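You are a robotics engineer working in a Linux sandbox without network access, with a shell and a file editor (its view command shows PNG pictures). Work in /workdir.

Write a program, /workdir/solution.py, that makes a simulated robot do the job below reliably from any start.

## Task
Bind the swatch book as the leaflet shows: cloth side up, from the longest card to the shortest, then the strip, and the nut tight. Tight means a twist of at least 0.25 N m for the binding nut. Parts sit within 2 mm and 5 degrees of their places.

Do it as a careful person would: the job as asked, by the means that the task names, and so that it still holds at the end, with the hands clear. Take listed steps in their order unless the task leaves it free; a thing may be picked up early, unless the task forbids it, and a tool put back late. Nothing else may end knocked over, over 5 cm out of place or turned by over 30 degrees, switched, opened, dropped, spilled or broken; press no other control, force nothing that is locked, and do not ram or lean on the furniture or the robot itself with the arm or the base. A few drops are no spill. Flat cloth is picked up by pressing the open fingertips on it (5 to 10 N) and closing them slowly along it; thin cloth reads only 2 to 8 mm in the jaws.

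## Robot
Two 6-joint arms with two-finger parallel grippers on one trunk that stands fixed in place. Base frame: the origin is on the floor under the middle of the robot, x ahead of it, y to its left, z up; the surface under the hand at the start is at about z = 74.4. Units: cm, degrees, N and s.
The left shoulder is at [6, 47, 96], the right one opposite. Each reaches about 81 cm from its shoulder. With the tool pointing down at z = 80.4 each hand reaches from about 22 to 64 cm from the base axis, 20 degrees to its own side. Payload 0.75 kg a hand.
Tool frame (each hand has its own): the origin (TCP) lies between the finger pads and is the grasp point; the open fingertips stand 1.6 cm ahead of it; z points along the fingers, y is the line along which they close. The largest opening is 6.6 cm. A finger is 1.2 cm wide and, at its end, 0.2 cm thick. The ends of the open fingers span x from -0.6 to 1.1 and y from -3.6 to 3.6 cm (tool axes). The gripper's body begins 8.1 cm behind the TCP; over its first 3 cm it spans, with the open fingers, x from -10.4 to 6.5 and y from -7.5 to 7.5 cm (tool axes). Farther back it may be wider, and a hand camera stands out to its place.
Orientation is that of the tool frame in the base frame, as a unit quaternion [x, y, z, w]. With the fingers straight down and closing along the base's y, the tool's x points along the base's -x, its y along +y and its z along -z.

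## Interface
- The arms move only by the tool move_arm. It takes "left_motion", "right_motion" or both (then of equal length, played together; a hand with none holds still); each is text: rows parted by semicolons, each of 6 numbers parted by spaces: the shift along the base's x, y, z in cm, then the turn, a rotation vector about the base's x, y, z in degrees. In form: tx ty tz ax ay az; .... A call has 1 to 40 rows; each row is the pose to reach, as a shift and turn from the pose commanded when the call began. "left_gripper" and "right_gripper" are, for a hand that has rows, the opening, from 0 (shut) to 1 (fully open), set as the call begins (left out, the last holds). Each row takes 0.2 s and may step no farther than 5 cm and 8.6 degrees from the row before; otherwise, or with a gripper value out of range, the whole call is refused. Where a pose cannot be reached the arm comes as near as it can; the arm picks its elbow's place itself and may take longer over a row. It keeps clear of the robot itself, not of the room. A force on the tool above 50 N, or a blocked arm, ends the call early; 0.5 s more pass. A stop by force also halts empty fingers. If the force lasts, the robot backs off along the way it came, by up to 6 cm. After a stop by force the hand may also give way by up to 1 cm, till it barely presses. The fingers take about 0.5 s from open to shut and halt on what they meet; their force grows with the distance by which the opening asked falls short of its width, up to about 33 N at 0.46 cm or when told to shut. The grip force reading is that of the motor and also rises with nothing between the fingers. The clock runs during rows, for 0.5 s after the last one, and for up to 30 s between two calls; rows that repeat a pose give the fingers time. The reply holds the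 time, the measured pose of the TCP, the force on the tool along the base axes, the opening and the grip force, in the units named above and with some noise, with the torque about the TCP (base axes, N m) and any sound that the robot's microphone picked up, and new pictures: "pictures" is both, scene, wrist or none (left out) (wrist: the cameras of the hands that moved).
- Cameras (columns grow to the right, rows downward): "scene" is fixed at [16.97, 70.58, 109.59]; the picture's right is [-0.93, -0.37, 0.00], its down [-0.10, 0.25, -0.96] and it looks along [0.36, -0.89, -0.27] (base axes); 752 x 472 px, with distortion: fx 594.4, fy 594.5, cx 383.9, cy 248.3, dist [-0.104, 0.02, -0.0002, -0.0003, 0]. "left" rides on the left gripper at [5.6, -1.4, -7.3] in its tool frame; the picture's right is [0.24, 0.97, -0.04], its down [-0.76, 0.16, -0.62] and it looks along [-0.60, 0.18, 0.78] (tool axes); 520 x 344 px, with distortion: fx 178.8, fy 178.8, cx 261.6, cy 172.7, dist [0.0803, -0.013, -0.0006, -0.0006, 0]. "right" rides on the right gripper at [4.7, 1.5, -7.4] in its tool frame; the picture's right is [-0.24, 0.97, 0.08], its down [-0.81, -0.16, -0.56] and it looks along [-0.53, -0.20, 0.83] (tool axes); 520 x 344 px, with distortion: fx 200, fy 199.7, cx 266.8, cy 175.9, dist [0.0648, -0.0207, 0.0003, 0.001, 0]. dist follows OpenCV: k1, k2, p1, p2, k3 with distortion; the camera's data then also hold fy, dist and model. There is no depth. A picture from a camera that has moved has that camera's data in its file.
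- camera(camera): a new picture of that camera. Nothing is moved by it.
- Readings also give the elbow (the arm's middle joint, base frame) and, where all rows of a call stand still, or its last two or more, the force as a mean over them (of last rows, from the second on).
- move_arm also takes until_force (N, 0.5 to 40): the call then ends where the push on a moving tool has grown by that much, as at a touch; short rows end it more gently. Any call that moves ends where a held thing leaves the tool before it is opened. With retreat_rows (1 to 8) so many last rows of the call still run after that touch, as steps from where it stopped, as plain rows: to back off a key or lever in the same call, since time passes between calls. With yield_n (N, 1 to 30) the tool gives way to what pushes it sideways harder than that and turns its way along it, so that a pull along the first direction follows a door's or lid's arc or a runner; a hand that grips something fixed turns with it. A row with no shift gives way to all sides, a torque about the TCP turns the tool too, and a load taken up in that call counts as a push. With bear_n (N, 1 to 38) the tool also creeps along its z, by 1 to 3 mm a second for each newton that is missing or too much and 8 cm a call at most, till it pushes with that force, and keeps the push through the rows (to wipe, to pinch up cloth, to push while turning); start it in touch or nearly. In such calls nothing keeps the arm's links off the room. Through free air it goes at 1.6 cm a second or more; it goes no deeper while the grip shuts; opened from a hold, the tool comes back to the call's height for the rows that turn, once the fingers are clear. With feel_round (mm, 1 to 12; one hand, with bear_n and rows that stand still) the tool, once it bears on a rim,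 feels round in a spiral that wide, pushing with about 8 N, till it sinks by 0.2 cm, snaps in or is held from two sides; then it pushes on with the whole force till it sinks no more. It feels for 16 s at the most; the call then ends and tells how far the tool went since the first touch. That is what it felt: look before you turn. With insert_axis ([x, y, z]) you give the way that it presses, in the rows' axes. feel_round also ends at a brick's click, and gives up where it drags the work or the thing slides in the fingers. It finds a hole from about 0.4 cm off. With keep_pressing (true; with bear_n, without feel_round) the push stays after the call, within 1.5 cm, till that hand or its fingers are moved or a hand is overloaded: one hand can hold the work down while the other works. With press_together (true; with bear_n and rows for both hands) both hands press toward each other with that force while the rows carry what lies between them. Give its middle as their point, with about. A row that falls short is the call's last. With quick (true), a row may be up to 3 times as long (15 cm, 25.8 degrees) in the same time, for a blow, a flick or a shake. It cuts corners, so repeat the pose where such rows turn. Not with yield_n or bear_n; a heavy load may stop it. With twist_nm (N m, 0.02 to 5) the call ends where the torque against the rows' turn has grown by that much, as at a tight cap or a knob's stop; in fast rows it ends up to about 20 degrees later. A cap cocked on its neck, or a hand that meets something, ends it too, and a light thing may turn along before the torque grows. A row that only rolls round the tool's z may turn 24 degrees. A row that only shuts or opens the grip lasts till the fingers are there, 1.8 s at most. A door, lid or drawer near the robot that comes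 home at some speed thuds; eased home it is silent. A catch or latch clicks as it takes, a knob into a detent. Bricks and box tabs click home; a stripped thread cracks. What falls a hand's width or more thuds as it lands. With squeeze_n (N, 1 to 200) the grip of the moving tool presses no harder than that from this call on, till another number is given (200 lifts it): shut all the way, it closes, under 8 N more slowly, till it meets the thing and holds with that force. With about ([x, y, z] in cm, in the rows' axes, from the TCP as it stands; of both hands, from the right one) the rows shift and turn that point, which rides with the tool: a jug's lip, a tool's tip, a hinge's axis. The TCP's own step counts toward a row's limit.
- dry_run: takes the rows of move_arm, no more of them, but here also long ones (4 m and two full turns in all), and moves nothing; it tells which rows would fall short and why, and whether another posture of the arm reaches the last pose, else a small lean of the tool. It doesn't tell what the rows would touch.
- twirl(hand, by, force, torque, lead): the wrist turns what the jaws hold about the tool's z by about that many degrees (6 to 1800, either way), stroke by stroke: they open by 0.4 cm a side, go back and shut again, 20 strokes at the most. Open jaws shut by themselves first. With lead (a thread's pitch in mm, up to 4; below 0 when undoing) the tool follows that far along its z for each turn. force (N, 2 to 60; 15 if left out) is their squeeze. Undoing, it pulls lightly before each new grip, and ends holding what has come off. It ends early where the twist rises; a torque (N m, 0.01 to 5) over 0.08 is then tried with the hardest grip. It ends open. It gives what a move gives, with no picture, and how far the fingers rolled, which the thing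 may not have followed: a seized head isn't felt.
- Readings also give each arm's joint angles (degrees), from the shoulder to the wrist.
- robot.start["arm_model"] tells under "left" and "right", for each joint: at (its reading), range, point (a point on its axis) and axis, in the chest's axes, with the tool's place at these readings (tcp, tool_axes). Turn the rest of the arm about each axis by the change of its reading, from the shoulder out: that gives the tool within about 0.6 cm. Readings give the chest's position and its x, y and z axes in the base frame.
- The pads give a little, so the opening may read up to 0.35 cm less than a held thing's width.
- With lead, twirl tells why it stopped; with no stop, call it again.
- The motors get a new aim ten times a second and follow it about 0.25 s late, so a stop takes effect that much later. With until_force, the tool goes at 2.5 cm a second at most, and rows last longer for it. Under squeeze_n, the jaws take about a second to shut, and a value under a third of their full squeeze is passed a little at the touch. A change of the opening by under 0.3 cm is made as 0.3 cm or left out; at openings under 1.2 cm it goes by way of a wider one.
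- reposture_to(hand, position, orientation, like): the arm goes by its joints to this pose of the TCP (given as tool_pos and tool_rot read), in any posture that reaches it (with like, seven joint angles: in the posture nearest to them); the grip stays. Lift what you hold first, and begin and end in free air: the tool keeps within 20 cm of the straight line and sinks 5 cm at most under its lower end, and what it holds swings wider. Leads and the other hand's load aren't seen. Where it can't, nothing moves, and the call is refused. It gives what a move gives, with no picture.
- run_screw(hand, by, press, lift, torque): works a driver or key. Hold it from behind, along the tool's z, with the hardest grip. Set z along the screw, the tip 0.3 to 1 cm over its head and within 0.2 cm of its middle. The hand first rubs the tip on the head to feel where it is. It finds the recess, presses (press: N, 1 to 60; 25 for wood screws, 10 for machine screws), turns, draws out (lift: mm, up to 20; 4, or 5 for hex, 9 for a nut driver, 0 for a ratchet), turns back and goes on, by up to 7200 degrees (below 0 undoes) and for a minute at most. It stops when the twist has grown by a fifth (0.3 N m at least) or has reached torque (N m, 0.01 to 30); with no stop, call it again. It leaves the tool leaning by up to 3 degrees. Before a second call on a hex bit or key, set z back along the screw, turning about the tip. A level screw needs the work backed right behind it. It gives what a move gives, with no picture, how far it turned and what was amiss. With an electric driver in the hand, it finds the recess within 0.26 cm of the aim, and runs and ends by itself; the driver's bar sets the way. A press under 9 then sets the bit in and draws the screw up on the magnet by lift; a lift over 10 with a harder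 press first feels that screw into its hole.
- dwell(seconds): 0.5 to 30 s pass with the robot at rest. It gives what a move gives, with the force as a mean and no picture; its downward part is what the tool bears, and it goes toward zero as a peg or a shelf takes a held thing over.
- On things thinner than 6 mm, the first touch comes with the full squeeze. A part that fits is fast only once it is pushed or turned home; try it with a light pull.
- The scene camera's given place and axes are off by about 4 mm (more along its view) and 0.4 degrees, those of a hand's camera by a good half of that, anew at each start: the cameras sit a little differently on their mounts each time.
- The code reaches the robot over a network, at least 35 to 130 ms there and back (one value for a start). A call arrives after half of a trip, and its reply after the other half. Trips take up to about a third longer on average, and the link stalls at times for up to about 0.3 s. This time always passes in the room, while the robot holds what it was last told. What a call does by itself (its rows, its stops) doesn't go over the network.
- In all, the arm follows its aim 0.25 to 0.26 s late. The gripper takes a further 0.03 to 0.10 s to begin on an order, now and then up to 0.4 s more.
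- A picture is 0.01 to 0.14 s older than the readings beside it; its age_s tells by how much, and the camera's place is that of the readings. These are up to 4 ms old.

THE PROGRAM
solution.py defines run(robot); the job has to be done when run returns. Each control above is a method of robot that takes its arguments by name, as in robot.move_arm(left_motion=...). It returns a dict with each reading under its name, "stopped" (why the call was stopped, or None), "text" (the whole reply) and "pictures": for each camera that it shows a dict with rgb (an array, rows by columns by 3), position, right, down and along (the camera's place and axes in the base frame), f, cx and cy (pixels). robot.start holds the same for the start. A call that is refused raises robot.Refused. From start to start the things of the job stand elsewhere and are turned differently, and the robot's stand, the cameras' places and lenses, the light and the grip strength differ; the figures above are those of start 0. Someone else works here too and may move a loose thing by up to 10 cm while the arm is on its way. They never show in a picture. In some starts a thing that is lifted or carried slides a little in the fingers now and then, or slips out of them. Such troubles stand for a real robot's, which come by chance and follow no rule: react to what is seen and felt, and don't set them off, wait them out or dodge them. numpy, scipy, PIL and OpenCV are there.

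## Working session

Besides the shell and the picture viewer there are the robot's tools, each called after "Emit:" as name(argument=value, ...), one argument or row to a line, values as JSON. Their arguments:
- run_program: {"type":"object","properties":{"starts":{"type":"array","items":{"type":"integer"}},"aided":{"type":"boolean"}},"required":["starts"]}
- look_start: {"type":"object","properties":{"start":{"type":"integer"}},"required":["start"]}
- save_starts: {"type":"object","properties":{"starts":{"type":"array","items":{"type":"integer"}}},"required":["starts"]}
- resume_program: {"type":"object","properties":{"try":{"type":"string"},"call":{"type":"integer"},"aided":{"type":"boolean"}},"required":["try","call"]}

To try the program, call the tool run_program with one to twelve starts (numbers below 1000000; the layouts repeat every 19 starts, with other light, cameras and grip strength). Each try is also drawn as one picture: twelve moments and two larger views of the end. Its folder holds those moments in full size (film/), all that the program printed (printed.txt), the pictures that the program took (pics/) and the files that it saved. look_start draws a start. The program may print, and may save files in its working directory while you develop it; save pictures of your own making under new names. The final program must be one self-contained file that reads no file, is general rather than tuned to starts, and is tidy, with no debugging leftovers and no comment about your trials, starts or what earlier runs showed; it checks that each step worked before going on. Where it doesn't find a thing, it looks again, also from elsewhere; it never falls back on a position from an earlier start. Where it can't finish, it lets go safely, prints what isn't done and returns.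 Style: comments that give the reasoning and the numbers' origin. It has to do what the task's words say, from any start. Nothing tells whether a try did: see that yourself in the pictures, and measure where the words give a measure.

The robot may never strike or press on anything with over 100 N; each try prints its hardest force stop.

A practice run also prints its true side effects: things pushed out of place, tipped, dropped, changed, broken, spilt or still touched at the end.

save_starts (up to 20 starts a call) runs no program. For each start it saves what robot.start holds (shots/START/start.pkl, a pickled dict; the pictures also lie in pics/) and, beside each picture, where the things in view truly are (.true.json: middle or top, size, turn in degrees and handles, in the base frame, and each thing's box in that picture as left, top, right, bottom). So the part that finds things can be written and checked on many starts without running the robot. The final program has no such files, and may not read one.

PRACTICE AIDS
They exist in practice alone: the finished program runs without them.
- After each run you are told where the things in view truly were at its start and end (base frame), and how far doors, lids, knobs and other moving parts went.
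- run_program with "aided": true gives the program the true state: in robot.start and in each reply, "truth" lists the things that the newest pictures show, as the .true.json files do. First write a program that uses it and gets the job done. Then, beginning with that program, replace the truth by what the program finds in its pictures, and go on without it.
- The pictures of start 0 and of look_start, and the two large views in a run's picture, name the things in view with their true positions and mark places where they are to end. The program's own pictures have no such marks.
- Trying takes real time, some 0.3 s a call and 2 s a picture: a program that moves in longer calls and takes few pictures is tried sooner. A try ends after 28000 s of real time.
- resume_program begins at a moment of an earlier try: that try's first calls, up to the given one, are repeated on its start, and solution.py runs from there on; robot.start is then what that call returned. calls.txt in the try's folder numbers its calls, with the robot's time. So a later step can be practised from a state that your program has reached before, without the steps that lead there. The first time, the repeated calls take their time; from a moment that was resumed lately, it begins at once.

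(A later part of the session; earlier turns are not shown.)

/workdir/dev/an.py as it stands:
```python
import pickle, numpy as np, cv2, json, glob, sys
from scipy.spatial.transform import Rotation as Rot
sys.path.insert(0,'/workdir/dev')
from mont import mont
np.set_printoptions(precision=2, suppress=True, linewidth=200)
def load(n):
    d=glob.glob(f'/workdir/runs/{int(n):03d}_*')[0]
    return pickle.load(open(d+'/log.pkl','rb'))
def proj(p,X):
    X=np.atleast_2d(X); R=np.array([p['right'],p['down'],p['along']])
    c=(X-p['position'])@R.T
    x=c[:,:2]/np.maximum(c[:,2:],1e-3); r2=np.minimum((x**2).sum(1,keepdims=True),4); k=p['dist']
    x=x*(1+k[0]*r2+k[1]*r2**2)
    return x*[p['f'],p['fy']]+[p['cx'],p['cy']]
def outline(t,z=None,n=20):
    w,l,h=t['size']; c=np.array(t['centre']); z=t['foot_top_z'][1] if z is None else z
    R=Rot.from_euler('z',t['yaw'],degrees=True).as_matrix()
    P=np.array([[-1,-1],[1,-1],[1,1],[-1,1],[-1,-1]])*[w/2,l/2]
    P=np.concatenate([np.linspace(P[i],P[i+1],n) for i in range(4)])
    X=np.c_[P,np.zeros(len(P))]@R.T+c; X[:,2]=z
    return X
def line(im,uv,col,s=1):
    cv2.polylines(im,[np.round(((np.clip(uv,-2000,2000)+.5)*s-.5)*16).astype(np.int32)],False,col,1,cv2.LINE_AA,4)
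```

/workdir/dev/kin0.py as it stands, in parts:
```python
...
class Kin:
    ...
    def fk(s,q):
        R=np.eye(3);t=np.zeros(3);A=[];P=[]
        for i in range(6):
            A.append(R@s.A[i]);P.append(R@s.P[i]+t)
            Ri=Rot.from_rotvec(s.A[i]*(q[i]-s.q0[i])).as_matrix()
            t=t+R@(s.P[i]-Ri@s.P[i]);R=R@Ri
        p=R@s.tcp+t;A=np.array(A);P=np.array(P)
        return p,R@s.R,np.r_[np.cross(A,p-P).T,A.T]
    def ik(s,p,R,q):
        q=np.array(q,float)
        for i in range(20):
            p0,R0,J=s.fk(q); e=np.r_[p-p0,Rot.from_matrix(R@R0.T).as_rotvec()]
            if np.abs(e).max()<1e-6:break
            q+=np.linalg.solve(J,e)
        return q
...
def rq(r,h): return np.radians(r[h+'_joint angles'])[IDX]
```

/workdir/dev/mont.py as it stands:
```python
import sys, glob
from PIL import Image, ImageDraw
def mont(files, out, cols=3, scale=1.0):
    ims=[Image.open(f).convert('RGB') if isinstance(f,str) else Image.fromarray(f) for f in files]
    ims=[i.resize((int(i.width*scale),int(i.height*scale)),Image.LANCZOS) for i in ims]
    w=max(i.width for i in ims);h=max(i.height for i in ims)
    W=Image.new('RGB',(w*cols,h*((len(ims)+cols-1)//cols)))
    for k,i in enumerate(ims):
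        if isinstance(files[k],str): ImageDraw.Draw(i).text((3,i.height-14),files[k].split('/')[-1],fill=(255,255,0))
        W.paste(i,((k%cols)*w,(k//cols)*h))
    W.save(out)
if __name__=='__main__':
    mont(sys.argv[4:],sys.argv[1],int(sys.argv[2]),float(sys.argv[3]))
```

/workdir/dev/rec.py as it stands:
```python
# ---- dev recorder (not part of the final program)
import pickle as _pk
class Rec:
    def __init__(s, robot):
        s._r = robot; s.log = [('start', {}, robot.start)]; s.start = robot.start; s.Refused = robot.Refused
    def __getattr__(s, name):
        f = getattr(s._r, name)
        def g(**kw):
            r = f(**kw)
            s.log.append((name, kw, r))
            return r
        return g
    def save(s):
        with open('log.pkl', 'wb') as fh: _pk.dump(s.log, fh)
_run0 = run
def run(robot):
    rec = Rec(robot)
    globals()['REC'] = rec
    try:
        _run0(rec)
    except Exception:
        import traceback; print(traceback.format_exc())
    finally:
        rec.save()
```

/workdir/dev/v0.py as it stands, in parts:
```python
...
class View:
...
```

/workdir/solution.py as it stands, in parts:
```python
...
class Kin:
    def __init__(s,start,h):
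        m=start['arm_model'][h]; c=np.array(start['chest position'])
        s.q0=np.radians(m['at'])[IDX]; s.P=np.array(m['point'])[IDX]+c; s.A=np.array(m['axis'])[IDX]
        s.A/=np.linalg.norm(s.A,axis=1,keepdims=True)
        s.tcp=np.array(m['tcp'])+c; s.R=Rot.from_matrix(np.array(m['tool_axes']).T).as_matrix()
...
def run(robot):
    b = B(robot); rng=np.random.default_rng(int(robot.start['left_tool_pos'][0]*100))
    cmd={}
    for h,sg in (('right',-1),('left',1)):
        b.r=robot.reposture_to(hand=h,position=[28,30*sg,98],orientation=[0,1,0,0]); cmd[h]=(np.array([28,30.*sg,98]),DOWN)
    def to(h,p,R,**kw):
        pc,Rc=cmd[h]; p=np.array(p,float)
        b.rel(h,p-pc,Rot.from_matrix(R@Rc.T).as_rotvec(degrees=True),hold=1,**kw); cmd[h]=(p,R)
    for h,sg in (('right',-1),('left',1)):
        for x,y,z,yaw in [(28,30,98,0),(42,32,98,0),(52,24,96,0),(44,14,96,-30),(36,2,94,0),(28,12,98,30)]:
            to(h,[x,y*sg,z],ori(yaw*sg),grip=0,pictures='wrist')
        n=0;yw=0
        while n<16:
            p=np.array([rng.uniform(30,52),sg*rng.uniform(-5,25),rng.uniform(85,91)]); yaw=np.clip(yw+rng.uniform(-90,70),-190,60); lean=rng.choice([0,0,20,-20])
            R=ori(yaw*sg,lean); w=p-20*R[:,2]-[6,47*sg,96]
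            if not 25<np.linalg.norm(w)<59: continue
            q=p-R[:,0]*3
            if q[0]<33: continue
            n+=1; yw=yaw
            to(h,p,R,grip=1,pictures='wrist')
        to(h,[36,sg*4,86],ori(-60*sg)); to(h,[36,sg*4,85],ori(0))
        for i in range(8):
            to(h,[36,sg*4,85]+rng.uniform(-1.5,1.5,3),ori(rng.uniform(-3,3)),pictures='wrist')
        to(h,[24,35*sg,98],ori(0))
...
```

View /workdir/v/a.png

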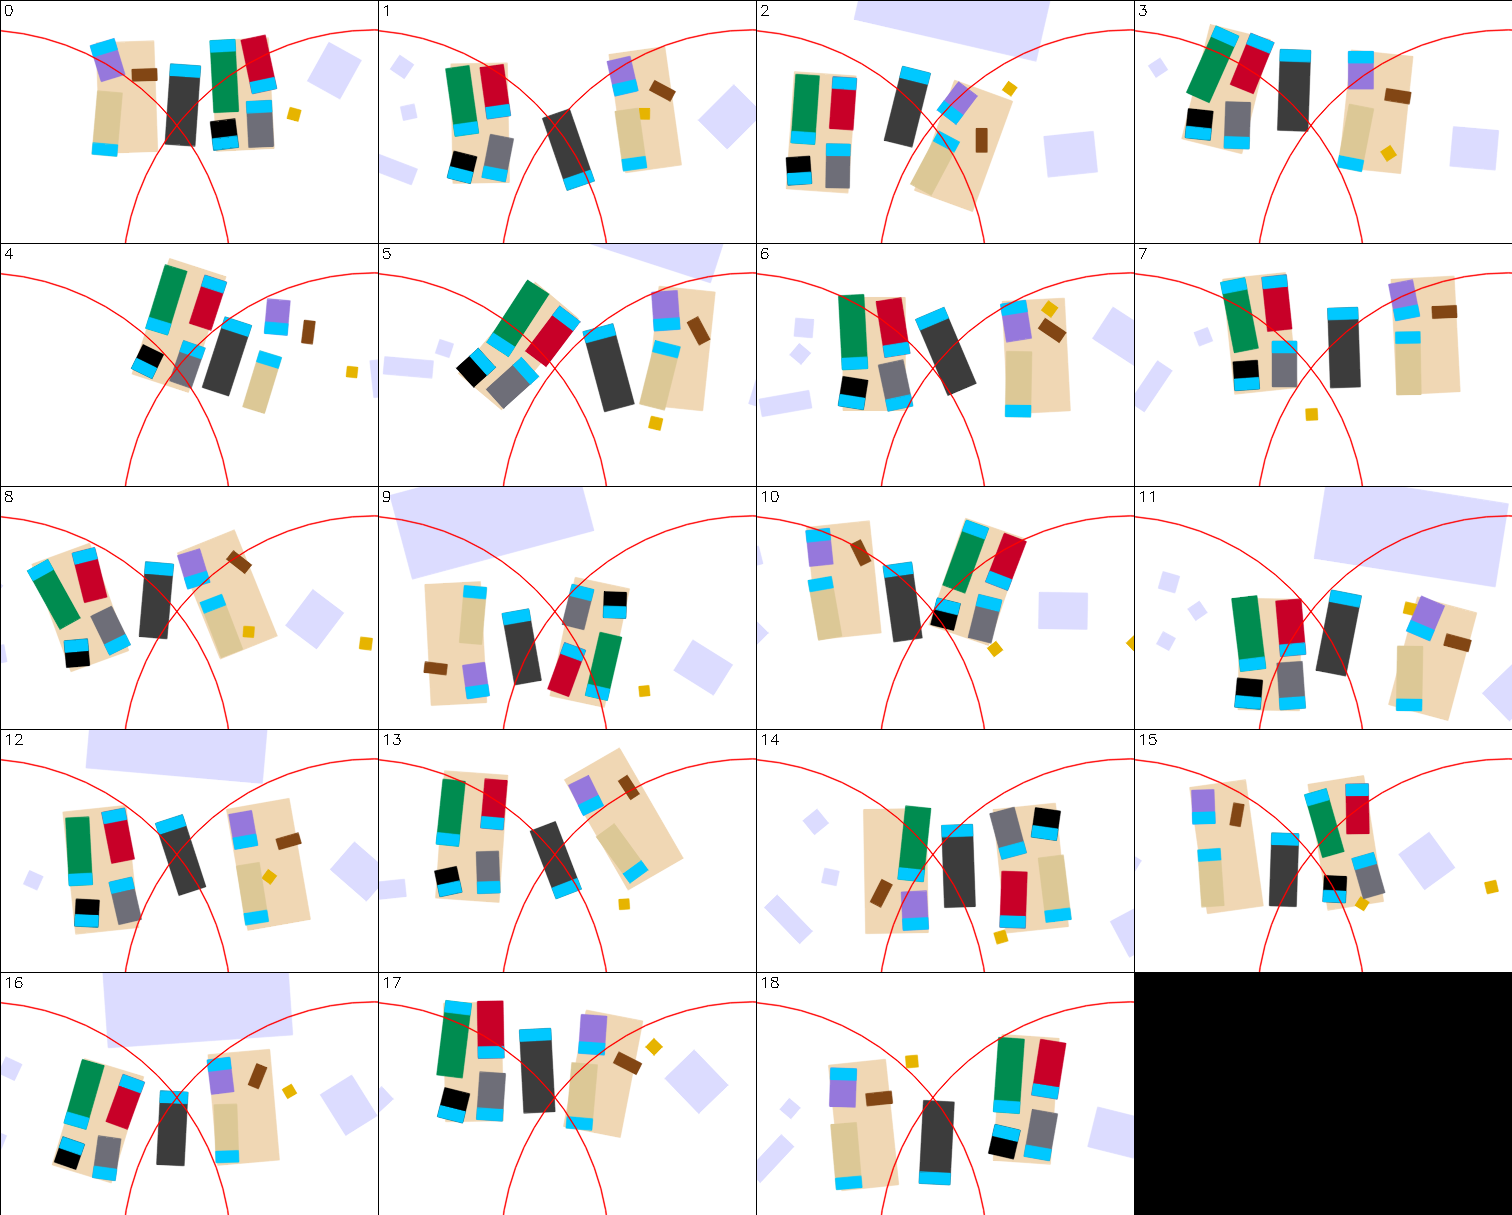

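```bash
cd /workdir/dev; cat > a11.py <<'E'
from an import *; from kin0 import *
for st in (19,22,26,32):
  L=pickle.load(open(f'/workdir/runs/006_start{st}/log.pkl','rb'))
  for h in ('right','left'):
    K=Kin(L[0][2],h); D=[]
    for n,kw,r in L:
        if n=='reposture_to' and kw['hand']==h: pc=np.array(kw['position'],float); Rc=Rot.from_quat(kw['orientation']).as_matrix(); qp=rq(r,h)
        if n=='move_arm' and h+'_motion' in kw:
            rows=np.array([[float(v) for v in a.split()] for a in kw[h+'_motion'].split(';')]); q=rq(r,h)
            f=lambda a:K.ik(pc+a[:3],Rot.from_rotvec(a[3:],degrees=True).as_matrix()@Rc,q)
            qc=f(rows[-1]); qb=f(rows[-1]*.7)
            pc=pc+rows[-1,:3]; Rc=Rot.from_rotvec(rows[-1,3:],degrees=True).as_matrix()@Rc
            p,R,J=K.fk(q); w=p-20*R[:,2]; el=np.array(r[h+'_elbow']); sh=K.P[1]
            hd=lambda a:np.linalg.norm((a-sh)[:2])
            D.append(np.r_[np.degrees(qc-q),np.degrees(qc-qb),hd(el),hd(w),J[2,4],J[2,3]])
    D=np.array(D); print(st,h)
    for i in range(6):
        g=np.abs(D[:,6+i])>1.5; d=D[g]; s=np.sign(d[:,6+i])
        F={1:[d[:,13]/55,d[:,12]/25],2:[(d[:,13]-d[:,12])/30]}.get(i,[np.ones(len(d))])
        A=np.array([s]+F).T; x=np.linalg.lstsq(A,d[:,i],rcond=None)[0]; print('  ',i,len(d),x,'res %.3f'%np.std(A@x-d[:,i]),end=';')
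    print()
print(D[:,[0,1,2,3,4,5,6,7,8,9,10,11,13]])
E
python3 a11.py
```

```text
19 right
   0 16 [ 0.17 -0.07] res 0.116;   1 17 [ 0.71 -1.35  0.08] res 0.215;   2 21 [ 0.49 -0.66] res 0.277;   3 9 [0.17 0.04] res 0.129;   4 17 [0.15 0.1 ] res 0.162;   5 23 [ 0.3 -0. ] res 0.150;
19 left
   0 16 [ 0.15 -0.03] res 0.143;   1 22 [ 0.72 -0.83 -0.51] res 0.179;   2 27 [ 0.4  -0.51] res 0.265;   3 10 [ 0.17 -0.07] res 0.186;   4 19 [ 0.13 -0.04] res 0.234;   5 24 [0.33 0.02] res 0.198;
22 right
   0 18 [ 0.18 -0.07] res 0.155;   1 21 [ 0.8  -0.36 -1.08] res 0.186;   2 23 [ 0.47 -0.44] res 0.414;   3 8 [ 0.27 -0.01] res 0.191;   4 20 [ 0.12 -0.11] res 0.340;   5 21 [ 0.42 -0.03] res 0.144;
22 left
   0 19 [ 0.12 -0.01] res 0.210;   1 19 [ 0.78 -1.3   0.1 ] res 0.254;   2 22 [ 0.66 -0.66] res 0.381;   3 11 [ 0.27 -0.03] res 0.297;   4 21 [ 0.26 -0.03] res 0.353;   5 22 [0.36 0.09] res 0.279;
26 right
   0 15 [ 0.25 -0.01] res 0.134;   1 19 [ 0.65 -1.83  0.74] res 0.186;   2 24 [ 0.51 -0.69] res 0.230;   3 12 [ 0.24 -0.08] res 0.115;   4 20 [0.09 0.04] res 0.244;   5 23 [0.27 0.07] res 0.137;
26 left
   0 16 [ 0.15 -0.11] res 0.146;   1 18 [ 0.78 -0.94 -0.44] res 0.184;   2 21 [ 0.47 -0.47] res 0.236;   3 13 [ 0.18 -0.01] res 0.112;   4 18 [ 0.14 -0.01] res 0.206;   5 22 [ 0.31 -0.08] res 0.131;
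32 right
   0 17 [ 0.19 -0.05] res 0.203;   1 15 [ 0.59 -0.91 -0.22] res 0.268;   2 20 [ 0.54 -0.78] res 0.388;   3 14 [0.21 0.03] res 0.134;   4 18 [0.12 0.13] res 0.205;   5 23 [ 0.36 -0.  ] res 0.200;
32 left
   0 12 [ 0.18 -0.07] res 0.099;   1 18 [ 0.71 -0.9  -0.45] res 0.220;   2 20 [ 0.56 -0.6 ] res 0.303;   3 8 [0.38 0.13] res 0.186;   4 16 [ 0.25 -0.06] res 0.221;   5 21 [ 0.38 -0.01] res 0.217;
[[ -0.22  -1.01   0.07   0.03  -0.12  -0.27   0.     0.     0.     0.     0.     0.    28.18]
 [ -0.29  -0.31  -1.01   0.02   0.06  -0.44  -3.51   6.5   -8.33  -0.     1.83  -3.51  38.97]
 [  0.26  -0.73  -0.62   0.02  -0.11   0.31   0.97   8.63 -13.2    0.     4.56   0.97  51.64]
 [  0.07  -1.87  -0.53   0.01  -0.16  -0.28   4.38   0.02  -0.03  -0.     0.01  -4.62  50.91]
 [  0.01  -0.29  -1.73   0.14   0.54   0.56   4.36   4.23  -6.38   0.01   2.14  13.36  54.11]
 [  0.05  -1.6   -0.21   0.25   0.12   0.09   0.55  -7.75   9.06   0.    -1.31   9.55  41.9 ]
 [ -0.31  -0.33  -1.57   0.02   0.23  -0.51  -2.61   9.3  -11.29  -0.01   2.   -18.67  52.94]
 [ -0.38  -1.38  -0.01   0.87  -0.02  -1.02  -1.99  -5.28  12.97  10.95 -11.02 -25.95  35.47]
 [  0.27  -0.48  -1.14  -0.21   0.26   0.63   2.88   7.93 -15.84  -2.1   13.62   4.45  50.16]
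 [ -0.21  -1.91   0.18   0.51  -0.17  -0.52  -3.48  -3.18   6.04   8.44  -4.36 -17.23  42.11]
 [  0.3   -0.27  -0.42  -0.36   0.1   -0.29   1.3    1.47   0.43 -12.8   -0.48  -8.61  46.06]
 [ -0.27  -1.67  -0.22   0.47   0.18  -0.18  -2.39  -0.86   1.91  13.08  -0.09  -0.39  46.11]
 [ -0.08  -0.77  -0.3    0.29  -0.67   0.39  -1.48   1.52  -0.27  -0.03  -2.83   4.3   46.68]
 [  0.    -0.37  -1.13  -0.12   0.03   0.13  -0.84   1.87  -3.17  -5.64   4.81  13.98  48.18]
 [  0.24  -1.86   0.35   0.06  -0.26  -0.19   2.28  -4.     4.99  -0.    -0.99  -6.67  41.71]
 [  0.33  -0.24  -1.28   0.16   0.21  -0.21   1.26   3.59  -6.81   0.     3.21 -14.65  47.99]
 [ -0.08  -1.77   0.15   0.06  -0.29  -0.29  -1.77  -1.34   1.66   0.    -0.32  -1.52  46.33]
 [ -0.38  -0.26  -0.09   0.16  -0.24   0.2   -0.79   0.98   1.06   0.    -2.03  10.04  45.63]
 [ -0.01  -0.49  -1.52   0.06   0.52  -0.53   0.55   0.04  -2.28   0.     2.24  -1.31  46.91]
 [  0.12  -0.66  -0.63  -0.33  -0.61  -0.28  -0.09   4.01  -3.48  -6.32  -2.51  -6.52  52.44]
 [  0.2   -1.97  -0.92   0.18   0.13   0.36   1.21  -1.62  -0.48   6.26   0.7   20.66  54.54]
 [  0.25  -1.53  -0.15  -0.17  -0.18   0.6    1.22  -6.14   9.95   0.02  -3.81  19.31  42.68]
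 [  0.    -0.56  -1.05  -0.     0.25  -0.55   1.58   7.1  -10.15  -0.01   3.05 -11.29  52.34]
 [ -0.    -0.57  -0.31   0.04  -0.1    0.43  -0.     0.21   0.21   0.01  -0.44  18.    52.45]
 [  0.1   -0.44  -1.19   0.04   0.36   0.24   0.63   0.3   -0.45   0.     0.15   0.24  52.65]
 [ -0.08  -0.46  -1.29   0.04  -0.02  -0.37  -0.53   0.19  -0.08  -0.    -0.1   -0.63  52.75]
 [ -0.13  -0.64  -0.83   0.04  -0.21   0.67  -0.25   0.59  -1.     0.     0.41   0.53  53.68]
 [  0.24  -2.35   0.37   0.04  -0.6    0.02   0.15  -1.62   2.7    0.    -1.08  -0.07  51.62]
 [  0.34  -0.86  -0.01  -0.16  -0.51   0.38   0.15   0.45  -0.12   0.    -0.33   0.53  51.62]
 [  0.23  -2.22   0.31  -0.16  -0.17  -0.46   0.02  -0.7    0.62  -0.     0.08  -0.67  51.11]
 [ -0.16  -0.65  -0.79  -0.16  -0.14   0.42  -0.14   0.72  -1.93  -0.     1.21   0.51  52.22]
 [  0.29  -0.79  -0.59  -0.16  -0.49  -0.32   0.28   0.57  -0.32  -0.    -0.24  -0.82  52.72]
 [ -0.23  -0.78  -0.03   0.03  -0.06  -0.08 -11.45 -19.77   9.96  -0.01   9.81 -10.75  21.91]]
```

```bash
cd /workdir/dev; cat e4.py; head -c 7000 ../runs/005_start3/printed.txt
```

```text
def run(robot):
    b = B(robot); rng=np.random.default_rng(int(robot.start['left_tool_pos'][0]*100))
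    park={'left':[22,35,100],'right':[22,-35,100]}
    for h in park:
        b.r=robot.reposture_to(hand=h,position=park[h],orientation=[0,1,0,0]); print(b.r['clock'],b.r[h+'_tool_pos'])
    for h,sg in (('right',-1),('left',1)):
        K=Kin(robot.start,h); pc,Rc=np.array(park[h],float),DOWN; yw=0
        n=0
        while n<45:
            p=np.array([rng.uniform(25,56),sg*rng.uniform(-8,32),rng.uniform(85,95)]); yaw=np.clip(yw+rng.uniform(-70,70),-110,110); lean=rng.choice([0,0,20,35])
            R=ori(yaw,lean); w=p-20*R[:,2]-[6,47*sg,96]
            if not 25<np.linalg.norm(w)<59: continue
            if np.linalg.norm(w)<52: R=ori(yaw,0)
            if np.linalg.norm(p-20*R[:,2]-[6,47*sg,96])>59: continue
            n+=1; yw=yaw
            b.rel(h,p-pc,Rot.from_matrix(R@Rc.T).as_rotvec(degrees=True),hold=1); pc,Rc=p,R
            qc=K.ik(pc,Rc,rq(b.r,h)); s=rng.choice([-1,1],6)*np.radians([1,2.4,2.4,1,1,1.2])
            for dq in (s,-s*1.2):
                qc=qc+dq; p,R,_=K.fk(qc)
                b.rel(h,p-pc,Rot.from_matrix(R@Rc.T).as_rotvec(degrees=True),step=1,hold=1); pc,Rc=p,R
        b.r=robot.reposture_to(hand=h,position=[38,0,86],orientation=[0,1,0,0]); pc,Rc=np.array([38,0,86.]),DOWN
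        qc=K.ik(pc,Rc,rq(b.r,h))
        for s in (1,-1,1,-1):
            for i in range(25):
                qc=qc+s*np.radians([.08,-.14,.14,.08,.08,.08]); p,R,_=K.fk(qc)
                b.rel(h,p-pc,Rot.from_matrix(R@Rc.T).as_rotvec(degrees=True)); pc,Rc=p,R
        b.r=robot.reposture_to(hand=h,position=park[h],orientation=[0,1,0,0])
1.6 [22.02, 35.04, 99.73]
3.6 [21.87, -34.88, 99.71]
```

```bash
cd /workdir/dev; cat > a12.py <<'E'
from an import *; from kin0 import *
L=pickle.load(open(f'/workdir/runs/005_start3/log.pkl','rb'))
h='right'
K=Kin(L[0][2],h); D=[]
for n,kw,r in L:
    if n=='reposture_to' and kw['hand']==h: pc=np.array(kw['position'],float); Rc=Rot.from_quat(kw['orientation']).as_matrix(); qp=rq(r,h)
    if n=='move_arm' and h+'_motion' in kw:
        a=np.array([[float(v) for v in a.split()] for a in kw[h+'_motion'].split(';')])[-1]; q=rq(r,h)
        pc=pc+a[:3]; Rc=Rot.from_rotvec(a[3:],degrees=True).as_matrix()@Rc
        qc=K.ik(pc,Rc,q); D.append(np.r_[np.degrees(qc-q),np.degrees(q-qp),r['clock']]); qp=q; last=r
D=np.array(D); D[1:,-1]=np.diff(D[:,-1]); print(D[-75:-20]); print(last['text'])
E
python3 a12.py
```

```text
[[ 0.37 -2.27  0.11 -0.04 -0.59  0.42  0.    0.    0.    0.    0.1   0.1   0.8 ]
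 [ 0.29 -2.13 -0.04 -0.12 -0.67  0.34  0.    0.    0.    0.    0.    0.    0.7 ]
 [ 0.21 -1.99 -0.18 -0.   -0.25  0.26  0.    0.    0.   -0.2  -0.5   0.    0.8 ]
 [ 0.13 -1.85 -0.32 -0.08 -0.33  0.18  0.    0.    0.    0.    0.    0.    0.7 ]
 [ 0.05 -1.71 -0.46 -0.16 -0.41  0.1   0.    0.    0.    0.    0.    0.    0.7 ]
 [-0.03 -1.57 -0.19 -0.24 -0.49  0.02  0.    0.   -0.4   0.    0.    0.    0.9 ]
 [-0.11 -1.43 -0.33 -0.12 -0.57 -0.06  0.    0.    0.   -0.2   0.    0.    0.7 ]
 [-0.19 -1.29 -0.48 -0.1  -0.15 -0.14  0.    0.    0.   -0.1  -0.5   0.    0.8 ]
 [-0.27 -1.15 -0.62  0.02 -0.03 -0.22  0.    0.    0.   -0.2  -0.2   0.    0.7 ]
 [-0.35 -1.01 -0.65 -0.06 -0.21 -0.3   0.    0.   -0.1   0.    0.1   0.    0.7 ]
 [-0.33 -0.87 -0.29 -0.14 -0.49 -0.28 -0.1   0.   -0.5   0.    0.2  -0.1   0.9 ]
 [-0.21 -0.73 -0.44 -0.22 -0.27 -0.16 -0.2   0.    0.    0.   -0.3  -0.2   0.7 ]
 [-0.29 -0.79 -0.58  0.1  -0.35 -0.24  0.    0.2   0.   -0.4   0.    0.    0.8 ]
 [-0.37 -0.75 -0.52  0.02 -0.43 -0.32  0.    0.1  -0.2   0.    0.    0.    0.7 ]
 [-0.45 -0.61 -0.66 -0.06 -0.21 -0.4   0.    0.    0.    0.   -0.3   0.    0.8 ]
 [-0.33 -0.87 -0.5  -0.14 -0.29 -0.38 -0.2   0.4  -0.3   0.    0.   -0.1   0.7 ]
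 [-0.31 -1.03 -0.04 -0.22 -0.47 -0.36 -0.1   0.3  -0.6   0.    0.1  -0.1   0.7 ]
 [-0.39 -0.89 -0.18 -0.   -0.55 -0.44  0.    0.    0.   -0.3   0.    0.    0.8 ]
 [-0.37 -0.85 -0.42  0.02  0.07 -0.32 -0.1   0.1   0.1  -0.1  -0.7  -0.2   0.7 ]
 [-0.35 -0.71 -0.56 -0.06 -0.01 -0.3  -0.1   0.    0.    0.    0.   -0.1   0.8 ]
 [-0.23 -0.67 -0.7  -0.14 -0.09 -0.18 -0.2   0.1   0.    0.    0.   -0.2   0.7 ]
 [-0.31 -0.73 -0.44 -0.22 -0.47 -0.26  0.    0.2  -0.4   0.    0.3   0.    0.8 ]
 [-0.39 -0.69 -0.48 -0.   -0.45 -0.24  0.    0.1  -0.1  -0.3  -0.1  -0.1   0.7 ]
 [-0.47 -1.05 -0.02 -0.08 -0.63 -0.32  0.    0.5  -0.6   0.    0.1   0.    0.7 ]
 [-0.45 -0.91 -0.16 -0.16 -0.71 -0.3  -0.1   0.    0.    0.    0.   -0.1   0.8 ]
 [-0.37 -1.05 -0.02 -0.08 -0.63 -0.22  0.    0.    0.    0.    0.    0.    0.7 ]
 [-0.29 -1.19  0.12 -0.   -0.45 -0.14  0.    0.    0.    0.   -0.1   0.    0.8 ]
 [-0.21 -1.33  0.26  0.08 -0.37 -0.06  0.    0.    0.    0.    0.    0.    0.7 ]
 [-0.13 -1.47 -0.1   0.16 -0.09  0.02  0.    0.    0.5   0.   -0.2   0.    0.8 ]
 [-0.05 -1.61 -0.26  0.24  0.09  0.1   0.    0.    0.3   0.   -0.1   0.    0.7 ]
 [ 0.03 -1.75 -0.42  0.22  0.17  0.18  0.    0.    0.3   0.1   0.    0.    0.7 ]
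 [ 0.11 -1.89 -0.28  0.1   0.25  0.26  0.    0.    0.    0.2   0.    0.    0.8 ]
 [ 0.19 -2.03 -0.04  0.18 -0.37  0.34  0.    0.   -0.1   0.    0.7   0.    0.7 ]
 [ 0.17 -2.17  0.    0.26 -0.29  0.32  0.1   0.    0.1   0.    0.    0.1   0.8 ]
 [ 0.25 -2.31  0.14  0.34 -0.21  0.4   0.    0.    0.    0.    0.    0.    0.7 ]
 [ 0.33 -2.45  0.28  0.12 -0.53  0.48  0.    0.    0.    0.3   0.4   0.    0.7 ]
 [ 0.41 -2.59  0.42  0.2  -0.55  0.56  0.    0.    0.    0.    0.1   0.    0.8 ]
 [ 0.39 -2.23 -0.14  0.28 -0.07  0.64  0.1  -0.5   0.7   0.   -0.4   0.    0.7 ]
 [ 0.37 -2.37  0.01  0.36  0.01  0.62  0.1   0.    0.    0.    0.    0.1   0.8 ]
 [ 0.35 -2.21 -0.25  0.34  0.09  0.5   0.1  -0.3   0.4   0.1   0.    0.2   0.8 ]
 [ 0.33 -2.15 -0.32  0.22  0.07  0.28  0.1  -0.2   0.2   0.2   0.1   0.3   0.8 ]
 [ 0.31 -2.29 -0.18  0.3   0.15  0.26  0.1   0.    0.    0.    0.    0.1   0.7 ]
 [ 0.39 -2.53 -0.03  0.08 -0.17  0.34  0.    0.1   0.    0.3   0.4   0.    0.7 ]
 [ 0.37 -2.67  0.11  0.16 -0.39  0.32  0.1   0.    0.    0.    0.3   0.1   0.8 ]
 [ 0.35 -2.81  0.24  0.24 -0.31  0.3   0.1   0.    0.    0.    0.    0.1   0.7 ]
 [ 0.43 -2.65  0.38  0.32 -0.33  0.28  0.   -0.3   0.    0.    0.1   0.1   0.8 ]
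 [ 0.41 -2.39  0.12  0.4  -0.15  0.26  0.1  -0.4   0.4   0.   -0.1   0.1   0.7 ]
 [ 0.49 -2.53  0.26  0.18 -0.57  0.34  0.    0.    0.    0.3   0.5   0.    0.8 ]
 [ 0.47 -2.57  0.41  0.26 -0.39  0.32  0.1  -0.1   0.    0.   -0.1   0.1   0.7 ]
 [ 0.45 -2.51  0.44  0.24 -0.31  0.3   0.1  -0.2   0.1   0.1   0.    0.1   0.7 ]
 [ 0.37 -2.37  0.31  0.16 -0.49  0.22  0.    0.    0.    0.    0.1   0.    0.8 ]
 [ 0.29 -2.23  0.16  0.08 -0.57  0.14  0.    0.    0.    0.    0.    0.    0.7 ]
 [ 0.21 -2.09  0.02 -0.   -0.75  0.06  0.    0.    0.    0.    0.1   0.    0.8 ]
 [ 0.13 -1.95  0.08  0.12 -0.43 -0.02  0.    0.   -0.2  -0.2  -0.4   0.    0.7 ]
 [ 0.05 -1.81  0.04  0.04 -0.51 -0.1   0.    0.   -0.1   0.    0.    0.    0.7 ]]
clock: 299.9
left_tool_pos: [21.96, 35.08, 99.71]
left_tool_rot: [0.002, 1.0, 0.004, -0.005]
left_force: [4.1, -1.1, 1.4]
left_wrist_torque: [-0.03, 0.03, -0.09]
left_gripper_width: 6.6
left_finger_force: 0.2
left_joint angles: [36.8, -28.9, 0.0, 129.4, 0.0, 80.3, 36.6]
left_elbow: [-1.51, 52.6, 125.09]
right_tool_pos: [37.51, -0.12, 85.02]
right_tool_rot: [0.0, 1.0, -0.01, -0.008]
right_force: [-5.0, -4.4, 1.7]
right_wrist_torque: [-0.08, 0.06, -0.12]
right_gripper_width: 6.6
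right_finger_force: 0.1
right_joint angles: [56.0, 52.1, 0.0, 46.9, 0.2, 82.4, 56.0]
right_elbow: [21.3, -24.3, 109.69]
right joints allow a turn about the tool's z of: [120.0, -230.0]
chest position: [0.01, 0.01, 96.0]
chest axes: [[1.0, 0.0, 0.0], [0.0, 1.0, 0.0], [0.0, 0.0, 1.0]]
```

```bash
mkdir -p /workdir/src; cd /workdir/src; cat > p1.py <<'E'
import cv2
import numpy as np
from scipy.optimize import least_squares, linear_sum_assignment
from scipy.spatial.transform import Rotation

DEG = np.pi / 180


class Failed(Exception):
    """A step that could not be done."""


def pose(shift=(0, 0, 0), turn=(0, 0, 0)):
    """4 x 4 transform from a shift and a rotation vector."""
    T = np.eye(4)
    T[:3, :3] = cv2.Rodrigues(np.array(turn, float))[0]
    T[:3, 3] = shift
    return T


def at(x=0., y=0., z=0., yaw=0.):
    return pose((x, y, z), (0, 0, yaw))


def pitch(angle):
    return pose(turn=(0, angle, 0))


def inv(T):
    return np.linalg.inv(T)


def apply(T, points):
    return np.asarray(points, float) @ T[:3, :3].T + T[:3, 3]


def rotvec(T):
    return Rotation.from_matrix(T[:3, :3]).as_rotvec()


def yaw_of(T):
    return np.arctan2(-T[0, 1], T[1, 1])


def tilt_of(T):
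    return np.arccos(np.clip(T[2, 2], -1, 1))


def level(T):
    return at(*T[:3, 3], yaw_of(T))


def wrap(angle):
    return (angle + np.pi) % (2 * np.pi) - np.pi


def norm(v):
    return np.linalg.norm(v, axis=-1)


def unit(v):
    return v / (norm(v)[..., None] + 1e-9)

E
cat > p2.py <<'E'

class Arm:
    """One arm: its kinematics, the errors of its readings, and moves that allow for its soft joints."""

    # A joint starts to move only when its aim leads it by about this much (friction).
    FRICTION = np.array([.3, .72, .42, .1, .1, .32]) * DEG

    def __init__(self, robot, name):
        self.robot, self.name = robot, name
        self.side = 1 if name == 'left' else -1
        model = robot.start['arm_model'][name]
        points = np.array(model['point'])
        self.shoulder = np.round(points[1] + robot.start['chest position'], 1)
        self.upper, self.fore = norm(points[3] - points[1]), norm(points[5] - points[3])
        self.hand = norm(model['tcp'] - points[5])
        # The upper arm is cranked: it leans by a fixed angle more than the shoulder reads.
        elbow = apply(at(yaw=-model['at'][0] * DEG), points[3] - points[1])
        self.crank = np.arctan2(elbow[0], elbow[2]) - model['at'][1] * DEG
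        self.limits = np.delete(model['range'], 2, axis=0) * DEG
        # Errors found by calibration: joint zeros (6), camera in the tool (3), foot of the arm (3).
        self.errors = np.zeros(12)
        self.lead = np.array([-self.FRICTION, self.FRICTION])
        self.aim = None
        self.read(robot.start)

    def forward(self, q):
        return (at(*self.shoulder, q[0]) @ pitch(q[1] + self.crank) @ at(z=self.upper)
                @ pitch(q[2] - self.crank) @ at(z=self.fore, yaw=q[3])
                @ pitch(q[4]) @ at(z=self.hand, yaw=q[5]))

    def wrist(self, T):
        return T[:3, 3] - self.hand * T[:3, 2] - self.shoulder

    def inverse(self, T):
        w = self.wrist(T)
        bend = np.arccos(np.clip((w @ w - self.upper ** 2 - self.fore ** 2) / (2 * self.upper * self.fore), -1, 1))
        waist = np.arctan2(w[1], w[0])
        rise = (np.arctan2(norm(w[:2]), w[2])
                - np.arctan2(self.fore * np.sin(bend), self.upper + self.fore * np.cos(bend)))
        M = inv(at(yaw=waist) @ pitch(rise + bend)) @ T
        return np.array([waist, rise - self.crank, bend + self.crank, np.arctan2(M[1, 2], M[0, 2]),
                         tilt_of(M), np.arctan2(M[2, 1], -M[2, 0])])

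    def true_pose(self, q):
        return at(*self.errors[9:]) @ self.forward(q + self.errors[:6])

    def joints_for(self, T):
        q = self.inverse(at(*-self.errors[9:]) @ T) - self.errors[:6]
        q[5] = wrap(q[5])
        return q

    @property
    def tool(self):
        return self.true_pose(self.q)

    def spare_reach(self, T):
        """How many cm farther the wrist could go at this pose; below 0 it is out of reach."""
        bend = 16 * DEG + max(self.errors[2], 0)
        return (self.upper + self.fore) * np.cos(bend / 2) - norm(self.wrist(T) - self.errors[9:])

    def read(self, reply):
        self.reply = reply
        self.reading = pose(reply[self.name + '_tool_pos'],
                            Rotation.from_quat(reply[self.name + '_tool_rot']).as_rotvec())
        self.q = self.inverse(self.reading)
        self.width = reply[self.name + '_gripper_width']

    def sag(self, q):
        """The lead that shoulder and elbow need to carry the arm's weight: it grows with the lever."""
        lever = self.upper * np.sin(q[1] + self.crank) + self.fore * np.sin(q[1] + q[2])
        return np.array([0, -1.35 * lever / 55, -.5, 0, 0, 0]) * DEG

    def reposture(self, T):
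        """Go by the joints to a pose as read. After it the arm's aim is known exactly."""
        self.read(self.robot.reposture_to(hand=self.name, position=T[:3, 3].tolist(),
                                          orientation=Rotation.from_matrix(T[:3, :3]).as_quat().tolist()))
        self.aim = T

    def send(self, aims, opening=None, **options):
        rows = [np.r_[T[:3, 3] - self.aim[:3, 3], rotvec(T @ inv(self.aim)) / DEG] for T in aims]
        options[self.name + '_motion'] = '; '.join(' '.join('%.4f' % v for v in row) for row in rows)
        if opening is not None:
            options[self.name + '_gripper'] = float(np.clip(opening / OPENING, 0, 1))
        self.read(self.robot.move_arm(**options))
        self.aim = aims[-1]
        if self.reply['stopped']:
            self.aim = self.forward(self.q + self.sag(self.q))
        return not self.reply['stopped']

    def move(self, goal, step=3., learn=True, **options):
        """Move the joints evenly to a true pose, each led by its friction and its load."""
        end = self.joints_for(goal)
        end[2] = max(end[2], self.crank + 12 * DEG)
        end = np.clip(end, self.limits[:, 0] + DEG, self.limits[:, 1] - DEG)
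        start, way = self.q, end - self.q
        share = np.clip(.5 + way / (.1 * DEG), 0, 1)
        lead = self.lead[0] * (1 - share) + self.lead[1] * share
        marks = [self.forward(start + way * s) for s in np.linspace(0, 1, 9)]
        count = max(max(norm(b[:3, 3] - a[:3, 3]) / step, norm(rotvec(b @ inv(a))) / (8 * DEG))
                    for a, b in zip(marks, marks[1:])) * 8
        shares = np.linspace(0, 1, int(count) + 2)
        if count > 1:
            shares = np.r_[shares[:-1], 1 - .3 * shares[1], 1]
        aims = [self.forward(q + lead + self.sag(q)) for q in start + shares[:, None] * way]
        for i in range(0, len(aims), 20):
            if not self.send(aims[i:i + 20], **options):
                return False
        if learn:
            miss = np.clip(end - self.q, -.5 * DEG, .5 * DEG)
            self.lead += .3 * miss * np.array([1 - share, share])
        return True

    def grip(self, opening, rows=3, **options):
        return self.send([self.aim] * rows, opening, **options)

    def look(self):
        return View(self, self.robot.camera(camera=self.name)['pictures'][self.name])


OPENING = 6.6
DOWN = pitch(np.pi)
E
cd ..; cat > dev/e6.py <<'E'
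np.set_printoptions(precision=2, suppress=True, linewidth=200)
def run(robot):
    rng=np.random.default_rng(1)
    A=[Arm(robot,n) for n in ('right','left')]
    for a in A:
        print(a.q/DEG,a.reply[a.name+'_joint angles'],a.upper,a.fore,a.hand,a.crank/DEG)
        a.reposture(at(24,32*a.side,98)@DOWN)
    for a in A:
        for P in ((38,0),(41,0),(35,20*a.side)):
            G=at(*P,86)@DOWN; err=lambda G:np.r_[(at(yaw=-a.q[0])[:3,:3]@(a.tool[:3,3]-G[:3,3]))*10,rotvec(a.tool@inv(G))/DEG]
            a.move(G); print(P,'first',err(G),a.spare_reach(G))
            E=[]
            for i in range(8): a.send([a.aim]); E.append(err(G))
            print(' zero rows sd',np.std(E,0))
            E=[]
            for i in range(20): a.move(G); E.append(err(G))
            print(' repeat mean',np.mean(E[3:],0),'sd',np.std(E[3:],0))
            E=[];F=[];N=[]
            for i in range(12):
                a.move(at(z=.6)@G)
                for n in range(10):
                    a.move(G)
                    if norm(err(G)[:2])<.5: break
                N.append(n+1); G2=at(z=-.6)@G; a.move(G2); E.append(err(G2))
            print(' descend mean',np.mean(E,0),'sd',np.std(E,0),N,(a.lead/DEG).ravel())
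        a.move(at(24,32*a.side,98)@DOWN)
E
cat src/p1.py src/p2.py dev/e6.py dev/rec.py > solution.py
```

```text
(no output)
```

Emit:
run_program(
  starts=[3],
  aided=true,
)

```text
start 3: the program ran to its end; ended at 621 s after 648 calls; force stops 0; side effects: none; picture: runs/007_start3/film.png
truly, at the start (base frame, cm): swatch book back middle [51.6, 4.0, 75.2], turned -92.0 degrees; green satin swatch middle [57.8, 23.4, 74.8], turned -114.0 degrees; cream cotton swatch middle [40.3, -10.6, 74.8], turned 79.0 degrees; red satin swatch middle [58.0, 14.0, 74.8], turned -112.0 degrees; grey wool swatch middle [43.3, 17.5, 74.8], turned 88.0 degrees; purple lining swatch middle [56.4, -11.9, 74.8], turned -90.0 degrees; black crepe swatch middle [43.5, 26.6, 74.8], turned 84.0 degrees; binding strip middle [50.2, -20.7, 75.0], turned 81.0 degrees; binding nut middle [36.6, -18.5, 75.4], turned 123.0 degrees; card rest middle [46.5, -15.5, 73.8], turned -96.0 degrees; card rest middle [51.9, 20.2, 73.8], turned -104.0 degrees; jar lid middle [57.0, 36.4, 74.2], turned -57.0 degrees; chalk jar middle [54.5, 44.1, 75.4], turned -90.0 degrees; nozzle slider middle [46.5, 49.6, 74.3], turned -134.0 degrees; orange tray middle [37.8, -38.9, 74.3], turned -95.0 degrees; puffer bulb middle [65.8, 45.8, 75.8], turned -50.0 degrees
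truly, at the end (base frame, cm): swatch book back middle [51.6, 4.0, 75.2], turned -92.0 degrees; green satin swatch middle [57.8, 23.4, 74.8], turned -114.0 degrees; cream cotton swatch middle [40.3, -10.6, 74.8], turned 79.0 degrees; red satin swatch middle [58.0, 14.0, 74.8], turned -112.0 degrees; grey wool swatch middle [43.3, 17.5, 74.8], turned 88.0 degrees; purple lining swatch middle [56.4, -11.9, 74.8], turned -90.0 degrees; black crepe swatch middle [43.5, 26.6, 74.8], turned 84.0 degrees; binding strip middle [50.2, -20.7, 75.0], turned 81.0 degrees; binding nut middle [36.6, -18.5, 75.4], turned 123.0 degrees; orange tray middle [37.8, -38.9, 74.3], turned -95.0 degrees; tension nut middle [33.0, -49.4, 73.8], turned -134.0 degrees; card rest middle [46.5, -15.5, 73.8], turned -96.0 degrees; nozzle slider middle [46.5, 49.6, 74.3], turned -134.0 degrees; card rest middle [51.9, 20.2, 73.8], turned -104.0 degrees; chalk jar middle [54.5, 44.1, 75.4], turned -90.0 degrees; jar lid middle [57.0, 36.4, 74.2], turned -57.0 degrees
  73.3   -0.03  83.43 -27.66] [27.8, 14.2, 0.0, 83.6, 0.0, 83.5, 27.6] 30.583381108046247 29.995244623106505 19.975419895461524 0.853345640303185
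(38, 0) first [-1.05 -0.23  0.   -0.11  0.11 -0.23] 2.2650380644844432
 zero rows sd [0.04 0.03 0.   0.   0.   0.  ]
 repeat mean [ 0.02 -0.1  -0.47 -0.01  0.01 -0.01] sd [0.54 0.34 1.29 0.11 0.13 0.03]
 descend mean [-0.15 -0.05 -0.16  0.08 -0.04  0.01] sd [0.6  0.41 1.57 0.18 0.14 0.03] [6, 3, 7, 5, 1, 5, 2, 2, 10, 8, 1, 2] [-0.35 -0.81 -0.23 -0.08 -0.14 -0.2   0.42  0.8   0.22 -0.02  0.08  0.28]
(41, 0) first [-0.64 -0.48 -1.2  -0.11  0.23 -0.11] 0.5496015163187877
 zero rows sd [0. 0. 0. 0. 0. 0.]
 repeat mean [ 0.45  0.18  0.04  0.05 -0.09  0.03] sd [1.12 0.3  1.72 0.27 0.21 0.05]
 descend mean [ 0.69  0.08  1.05  0.14 -0.09  0.01] sd [0.79 0.34 1.88 0.19 0.16 0.03] [10, 1, 5, 5, 9, 6, 4, 2, 1, 4, 5, 4] [-0.48 -1.61  0.52 -0.1  -0.99 -0.39  0.31  0.15  1.83 -0.   -0.48  0.16]
(35, -20) first [-2.23 -0.79  0.6   0.34 -0.34  0.  ] 19.133273443207266
 zero rows sd [0. 0. 0. 0. 0. 0.]
 repeat mean [-0.53  0.08 -0.2   0.03 -0.07  0.01] sd [1.63 0.46 1.92 0.27 0.26 0.14]
 descend mean [-0.49  0.17 -0.17 -0.09  0.05 -0.02] sd [1.02 0.52 0.7  0.15 0.16 0.15] [7, 3, 1, 3, 4, 6, 10, 1, 4, 1, 4, 9] [-0.52 -0.78 -0.11 -0.11 -0.28 -0.57  0.21  0.52  0.73  0.1  -0.07 -0.  ]
(38, 0) first [-1.92 -0.87 -0.9   0.11  0.11  0.11] 2.261191150233465
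 zero rows sd [0. 0. 0. 0. 0. 0.]
 repeat mean [-0.43 -0.06 -0.71  0.1   0.08  0.01] sd [1.08 0.54 2.35 0.17 0.2  0.17]
 descend mean [-0.13 -0.11 -0.51 -0.03 -0.06 -0.01] sd [0.93 0.25 1.35 0.24 0.2  0.03] [1, 5, 6, 10, 9, 2, 1, 6, 1, 8, 1, 6] [-0.24 -0.77 -0.76 -0.2   0.19 -0.07  0.34  1.09  0.01  0.09  0.35  0.25]
(41, 0) first [ 0.2   1.6  -3.2   0.11  0.23  0.11] 0.5457527422034971
 zero rows sd [0. 0. 0. 0. 0. 0.]
 repeat mean [-0.28  0.07 -0.4   0.03  0.06  0.01] sd [0.84 0.51 1.87 0.21 0.18 0.11]
 descend mean [-0.81 -0.05 -1.47  0.19  0.15 -0.03] sd [1.18 0.43 2.68 0.28 0.24 0.18] [5, 5, 10, 9, 3, 5, 3, 4, 9, 2, 1, 4] [-0.29 -0.24 -1.61 -0.05  0.48 -0.26  0.3   1.35 -0.79  0.16  0.57  0.28]
(35, 20) first [ 3.3  -0.75  1.3  -0.34 -0.23  0.  ] 19.129453135277238
 zero rows sd [0. 0. 0. 0. 0. 0.]
 repeat mean [ 0.96  0.14  0.45 -0.02 -0.05 -0.05] sd [1.97 0.23 1.44 0.24 0.23 0.17]
 descend mean [-0.03  0.21 -0.27  0.01  0.02 -0.01] sd [0.55 0.55 0.58 0.15 0.18 0.11] [1, 10, 5, 4, 4, 3, 6, 4, 1, 1, 9, 1] [-0.39 -0.69 -0.57 -0.05  0.14 -0.39  0.26  0.72  0.28  0.    0.17  0.02]
```

```bash
cd /workdir/dev; cat > a12.py <<'E'
from an import *; from kin0 import *
L=pickle.load(open(f'/workdir/runs/005_start3/log.pkl','rb'))
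h='right'
K=Kin(L[0][2],h); D=[];T=[]
for n,kw,r in L:
    if n=='reposture_to' and kw['hand']==h: pc=np.array(kw['position'],float); Rc=Rot.from_quat(kw['orientation']).as_matrix(); qp=rq(r,h)
    if n=='move_arm' and h+'_motion' in kw:
        a=np.array([[float(v) for v in a.split()] for a in kw[h+'_motion'].split(';')])[-1]; q=rq(r,h)
        pc=pc+a[:3]; Rc=Rot.from_rotvec(a[3:],degrees=True).as_matrix()@Rc
        qc=K.ik(pc,Rc,q); D.append(np.r_[np.degrees(qc-q),np.degrees(q-qp)]); qp=q; last=r
        J=K.fk(q)[2]; T.append(-J.T@np.r_[np.array(r[h+'_force'])/100,r[h+'_wrist_torque']])
D=np.array(D)[-100:];T=np.array(T)[-100:]
for i in range(6):
    c=np.polyfit(D[:,i],T[:,i],1); print(i,c,np.corrcoef(D[:,i],T[:,i])[0,1],np.std(T[:,i]-np.polyval(c,D[:,i]))/c[0])
for d,t in list(zip(D,T))[25:75]: print(d[[1,2,4]],d[[7,8,10]],t[[1,2,4]])
E
python3 a12.py
```

```text
0 [ 0.98 -0.03] 0.6965029628445627 0.3289620578213851
1 [-0.4  -1.06] -0.22396608407365773 -2.8975454541183394
2 [3.32 0.65] 0.3215544843130919 0.8389005633181453
3 [ 0.88 -0.02] 0.6382472104353569 0.197794309692066
4 [5.25 1.52] 0.5855526451236522 0.3885305196324503
5 [ 0.28 -0.01] 0.9300349415096903 0.14632518709169146
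[-2.27  0.11 -0.59] [0.  0.  0.1] [-1.66 -0.94 -0.03]
[-2.13 -0.04 -0.67] [0. 0. 0.] [-1.67 -1.12 -0.26]
[-1.99 -0.18 -0.25] [ 0.   0.  -0.5] [0.12 2.   1.91]
[-1.85 -0.32 -0.33] [0. 0. 0.] [-0.66  0.15  0.52]
[-1.71 -0.46 -0.41] [0. 0. 0.] [-1.3  -0.49  0.16]
[-1.57 -0.19 -0.49] [ 0.  -0.4  0. ] [-1.4  -2.56 -1.81]
[-1.43 -0.33 -0.57] [0. 0. 0.] [-1.22 -1.82 -1.26]
[-1.29 -0.48 -0.15] [ 0.   0.  -0.5] [0.46 1.16 0.88]
[-1.15 -0.62 -0.03] [ 0.   0.  -0.2] [-0.85 -1.52 -1.05]
[-1.01 -0.65 -0.21] [ 0.  -0.1  0.1] [-2.   -3.51 -2.45]
[-0.87 -0.29 -0.49] [ 0.  -0.5  0.2] [-1.1  -3.05 -2.57]
[-0.73 -0.44 -0.27] [ 0.   0.  -0.3] [-0.69 -2.22 -1.92]
[-0.79 -0.58 -0.35] [0.2 0.  0. ] [-1.57 -3.88 -3.19]
[-0.75 -0.52 -0.43] [ 0.1 -0.2  0. ] [-1.73 -4.16 -3.39]
[-0.61 -0.66 -0.21] [ 0.   0.  -0.3] [-1.04 -3.25 -2.83]
[-0.87 -0.5  -0.29] [ 0.4 -0.3  0. ] [-1.53 -4.06 -3.36]
[-1.03 -0.04 -0.47] [ 0.3 -0.6  0.1] [-1.19 -3.81 -3.29]
[-0.89 -0.18 -0.55] [0. 0. 0.] [-1.1  -2.99 -2.56]
[-0.85 -0.42  0.07] [ 0.1  0.1 -0.7] [1.74 2.04 1.12]
[-0.71 -0.56 -0.01] [0. 0. 0.] [-0.31 -1.92 -1.76]
[-0.67 -0.7  -0.09] [0.1 0.  0. ] [-1.78 -3.77 -2.89]
[-0.73 -0.44 -0.47] [ 0.2 -0.4  0.3] [-1.76 -4.18 -3.36]
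[-0.69 -0.48 -0.45] [ 0.1 -0.1 -0.1] [-1.47 -4.   -3.38]
[-1.05 -0.02 -0.63] [ 0.5 -0.6  0.1] [-2.18 -4.55 -3.54]
[-0.91 -0.16 -0.71] [0. 0. 0.] [-1.56 -3.9  -3.26]
[-1.05 -0.02 -0.63] [0. 0. 0.] [-0.35 -2.36 -2.29]
[-1.19  0.12 -0.45] [ 0.   0.  -0.1] [1.17 1.02 0.37]
[-1.33  0.26 -0.37] [0. 0. 0.] [1.73 1.99 1.12]
[-1.47 -0.1  -0.09] [ 0.   0.5 -0.2] [1.34 2.89 2.25]
[-1.61 -0.26  0.09] [ 0.   0.3 -0.1] [1.44 3.31 2.61]
[-1.75 -0.42  0.17] [0.  0.3 0. ] [1.2  3.53 2.96]
[-1.89 -0.28  0.25] [0. 0. 0.] [0.54 3.41 3.31]
[-2.03 -0.04 -0.37] [ 0.  -0.1  0.7] [-2.23 -2.01 -0.82]
[-2.17  0.   -0.29] [0.  0.1 0. ] [0.01 2.47 2.53]
[-2.31  0.14 -0.21] [0. 0. 0.] [0.01 2.85 2.96]
[-2.45  0.28 -0.53] [0.  0.  0.4] [-0.74  0.97  1.44]
[-2.59  0.42 -0.55] [0.  0.  0.1] [-1.41  1.12  1.99]
[-2.23 -0.14 -0.07] [-0.5  0.7 -0.4] [0.97 4.35 3.93]
[-2.37  0.01  0.01] [0. 0. 0.] [0.68 3.87 3.64]
[-2.21 -0.25  0.09] [-0.3  0.4  0. ] [0.33 2.96 2.91]
[-2.15 -0.32  0.07] [-0.2  0.2  0.1] [1.12 4.3  3.76]
[-2.29 -0.18  0.15] [0. 0. 0.] [0.87 3.98 3.59]
[-2.53 -0.03 -0.17] [0.1 0.  0.4] [-0.87  1.26  1.83]
[-2.67  0.11 -0.39] [0.  0.  0.3] [-1.32  0.19  0.96]
[-2.81  0.24 -0.31] [0. 0. 0.] [-1.13  1.17  1.88]
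[-2.65  0.38 -0.33] [-0.3  0.   0.1] [-0.14  2.55  2.74]
[-2.39  0.12 -0.15] [-0.4  0.4 -0.1] [0.8  4.23 3.84]
[-2.53  0.26 -0.57] [0.  0.  0.5] [-0.95  0.24  0.83]
[-2.57  0.41 -0.39] [-0.1  0.  -0.1] [0.53 3.99 3.76]
[-2.51  0.44 -0.31] [-0.2  0.1  0. ] [1.12 4.43 3.87]
```

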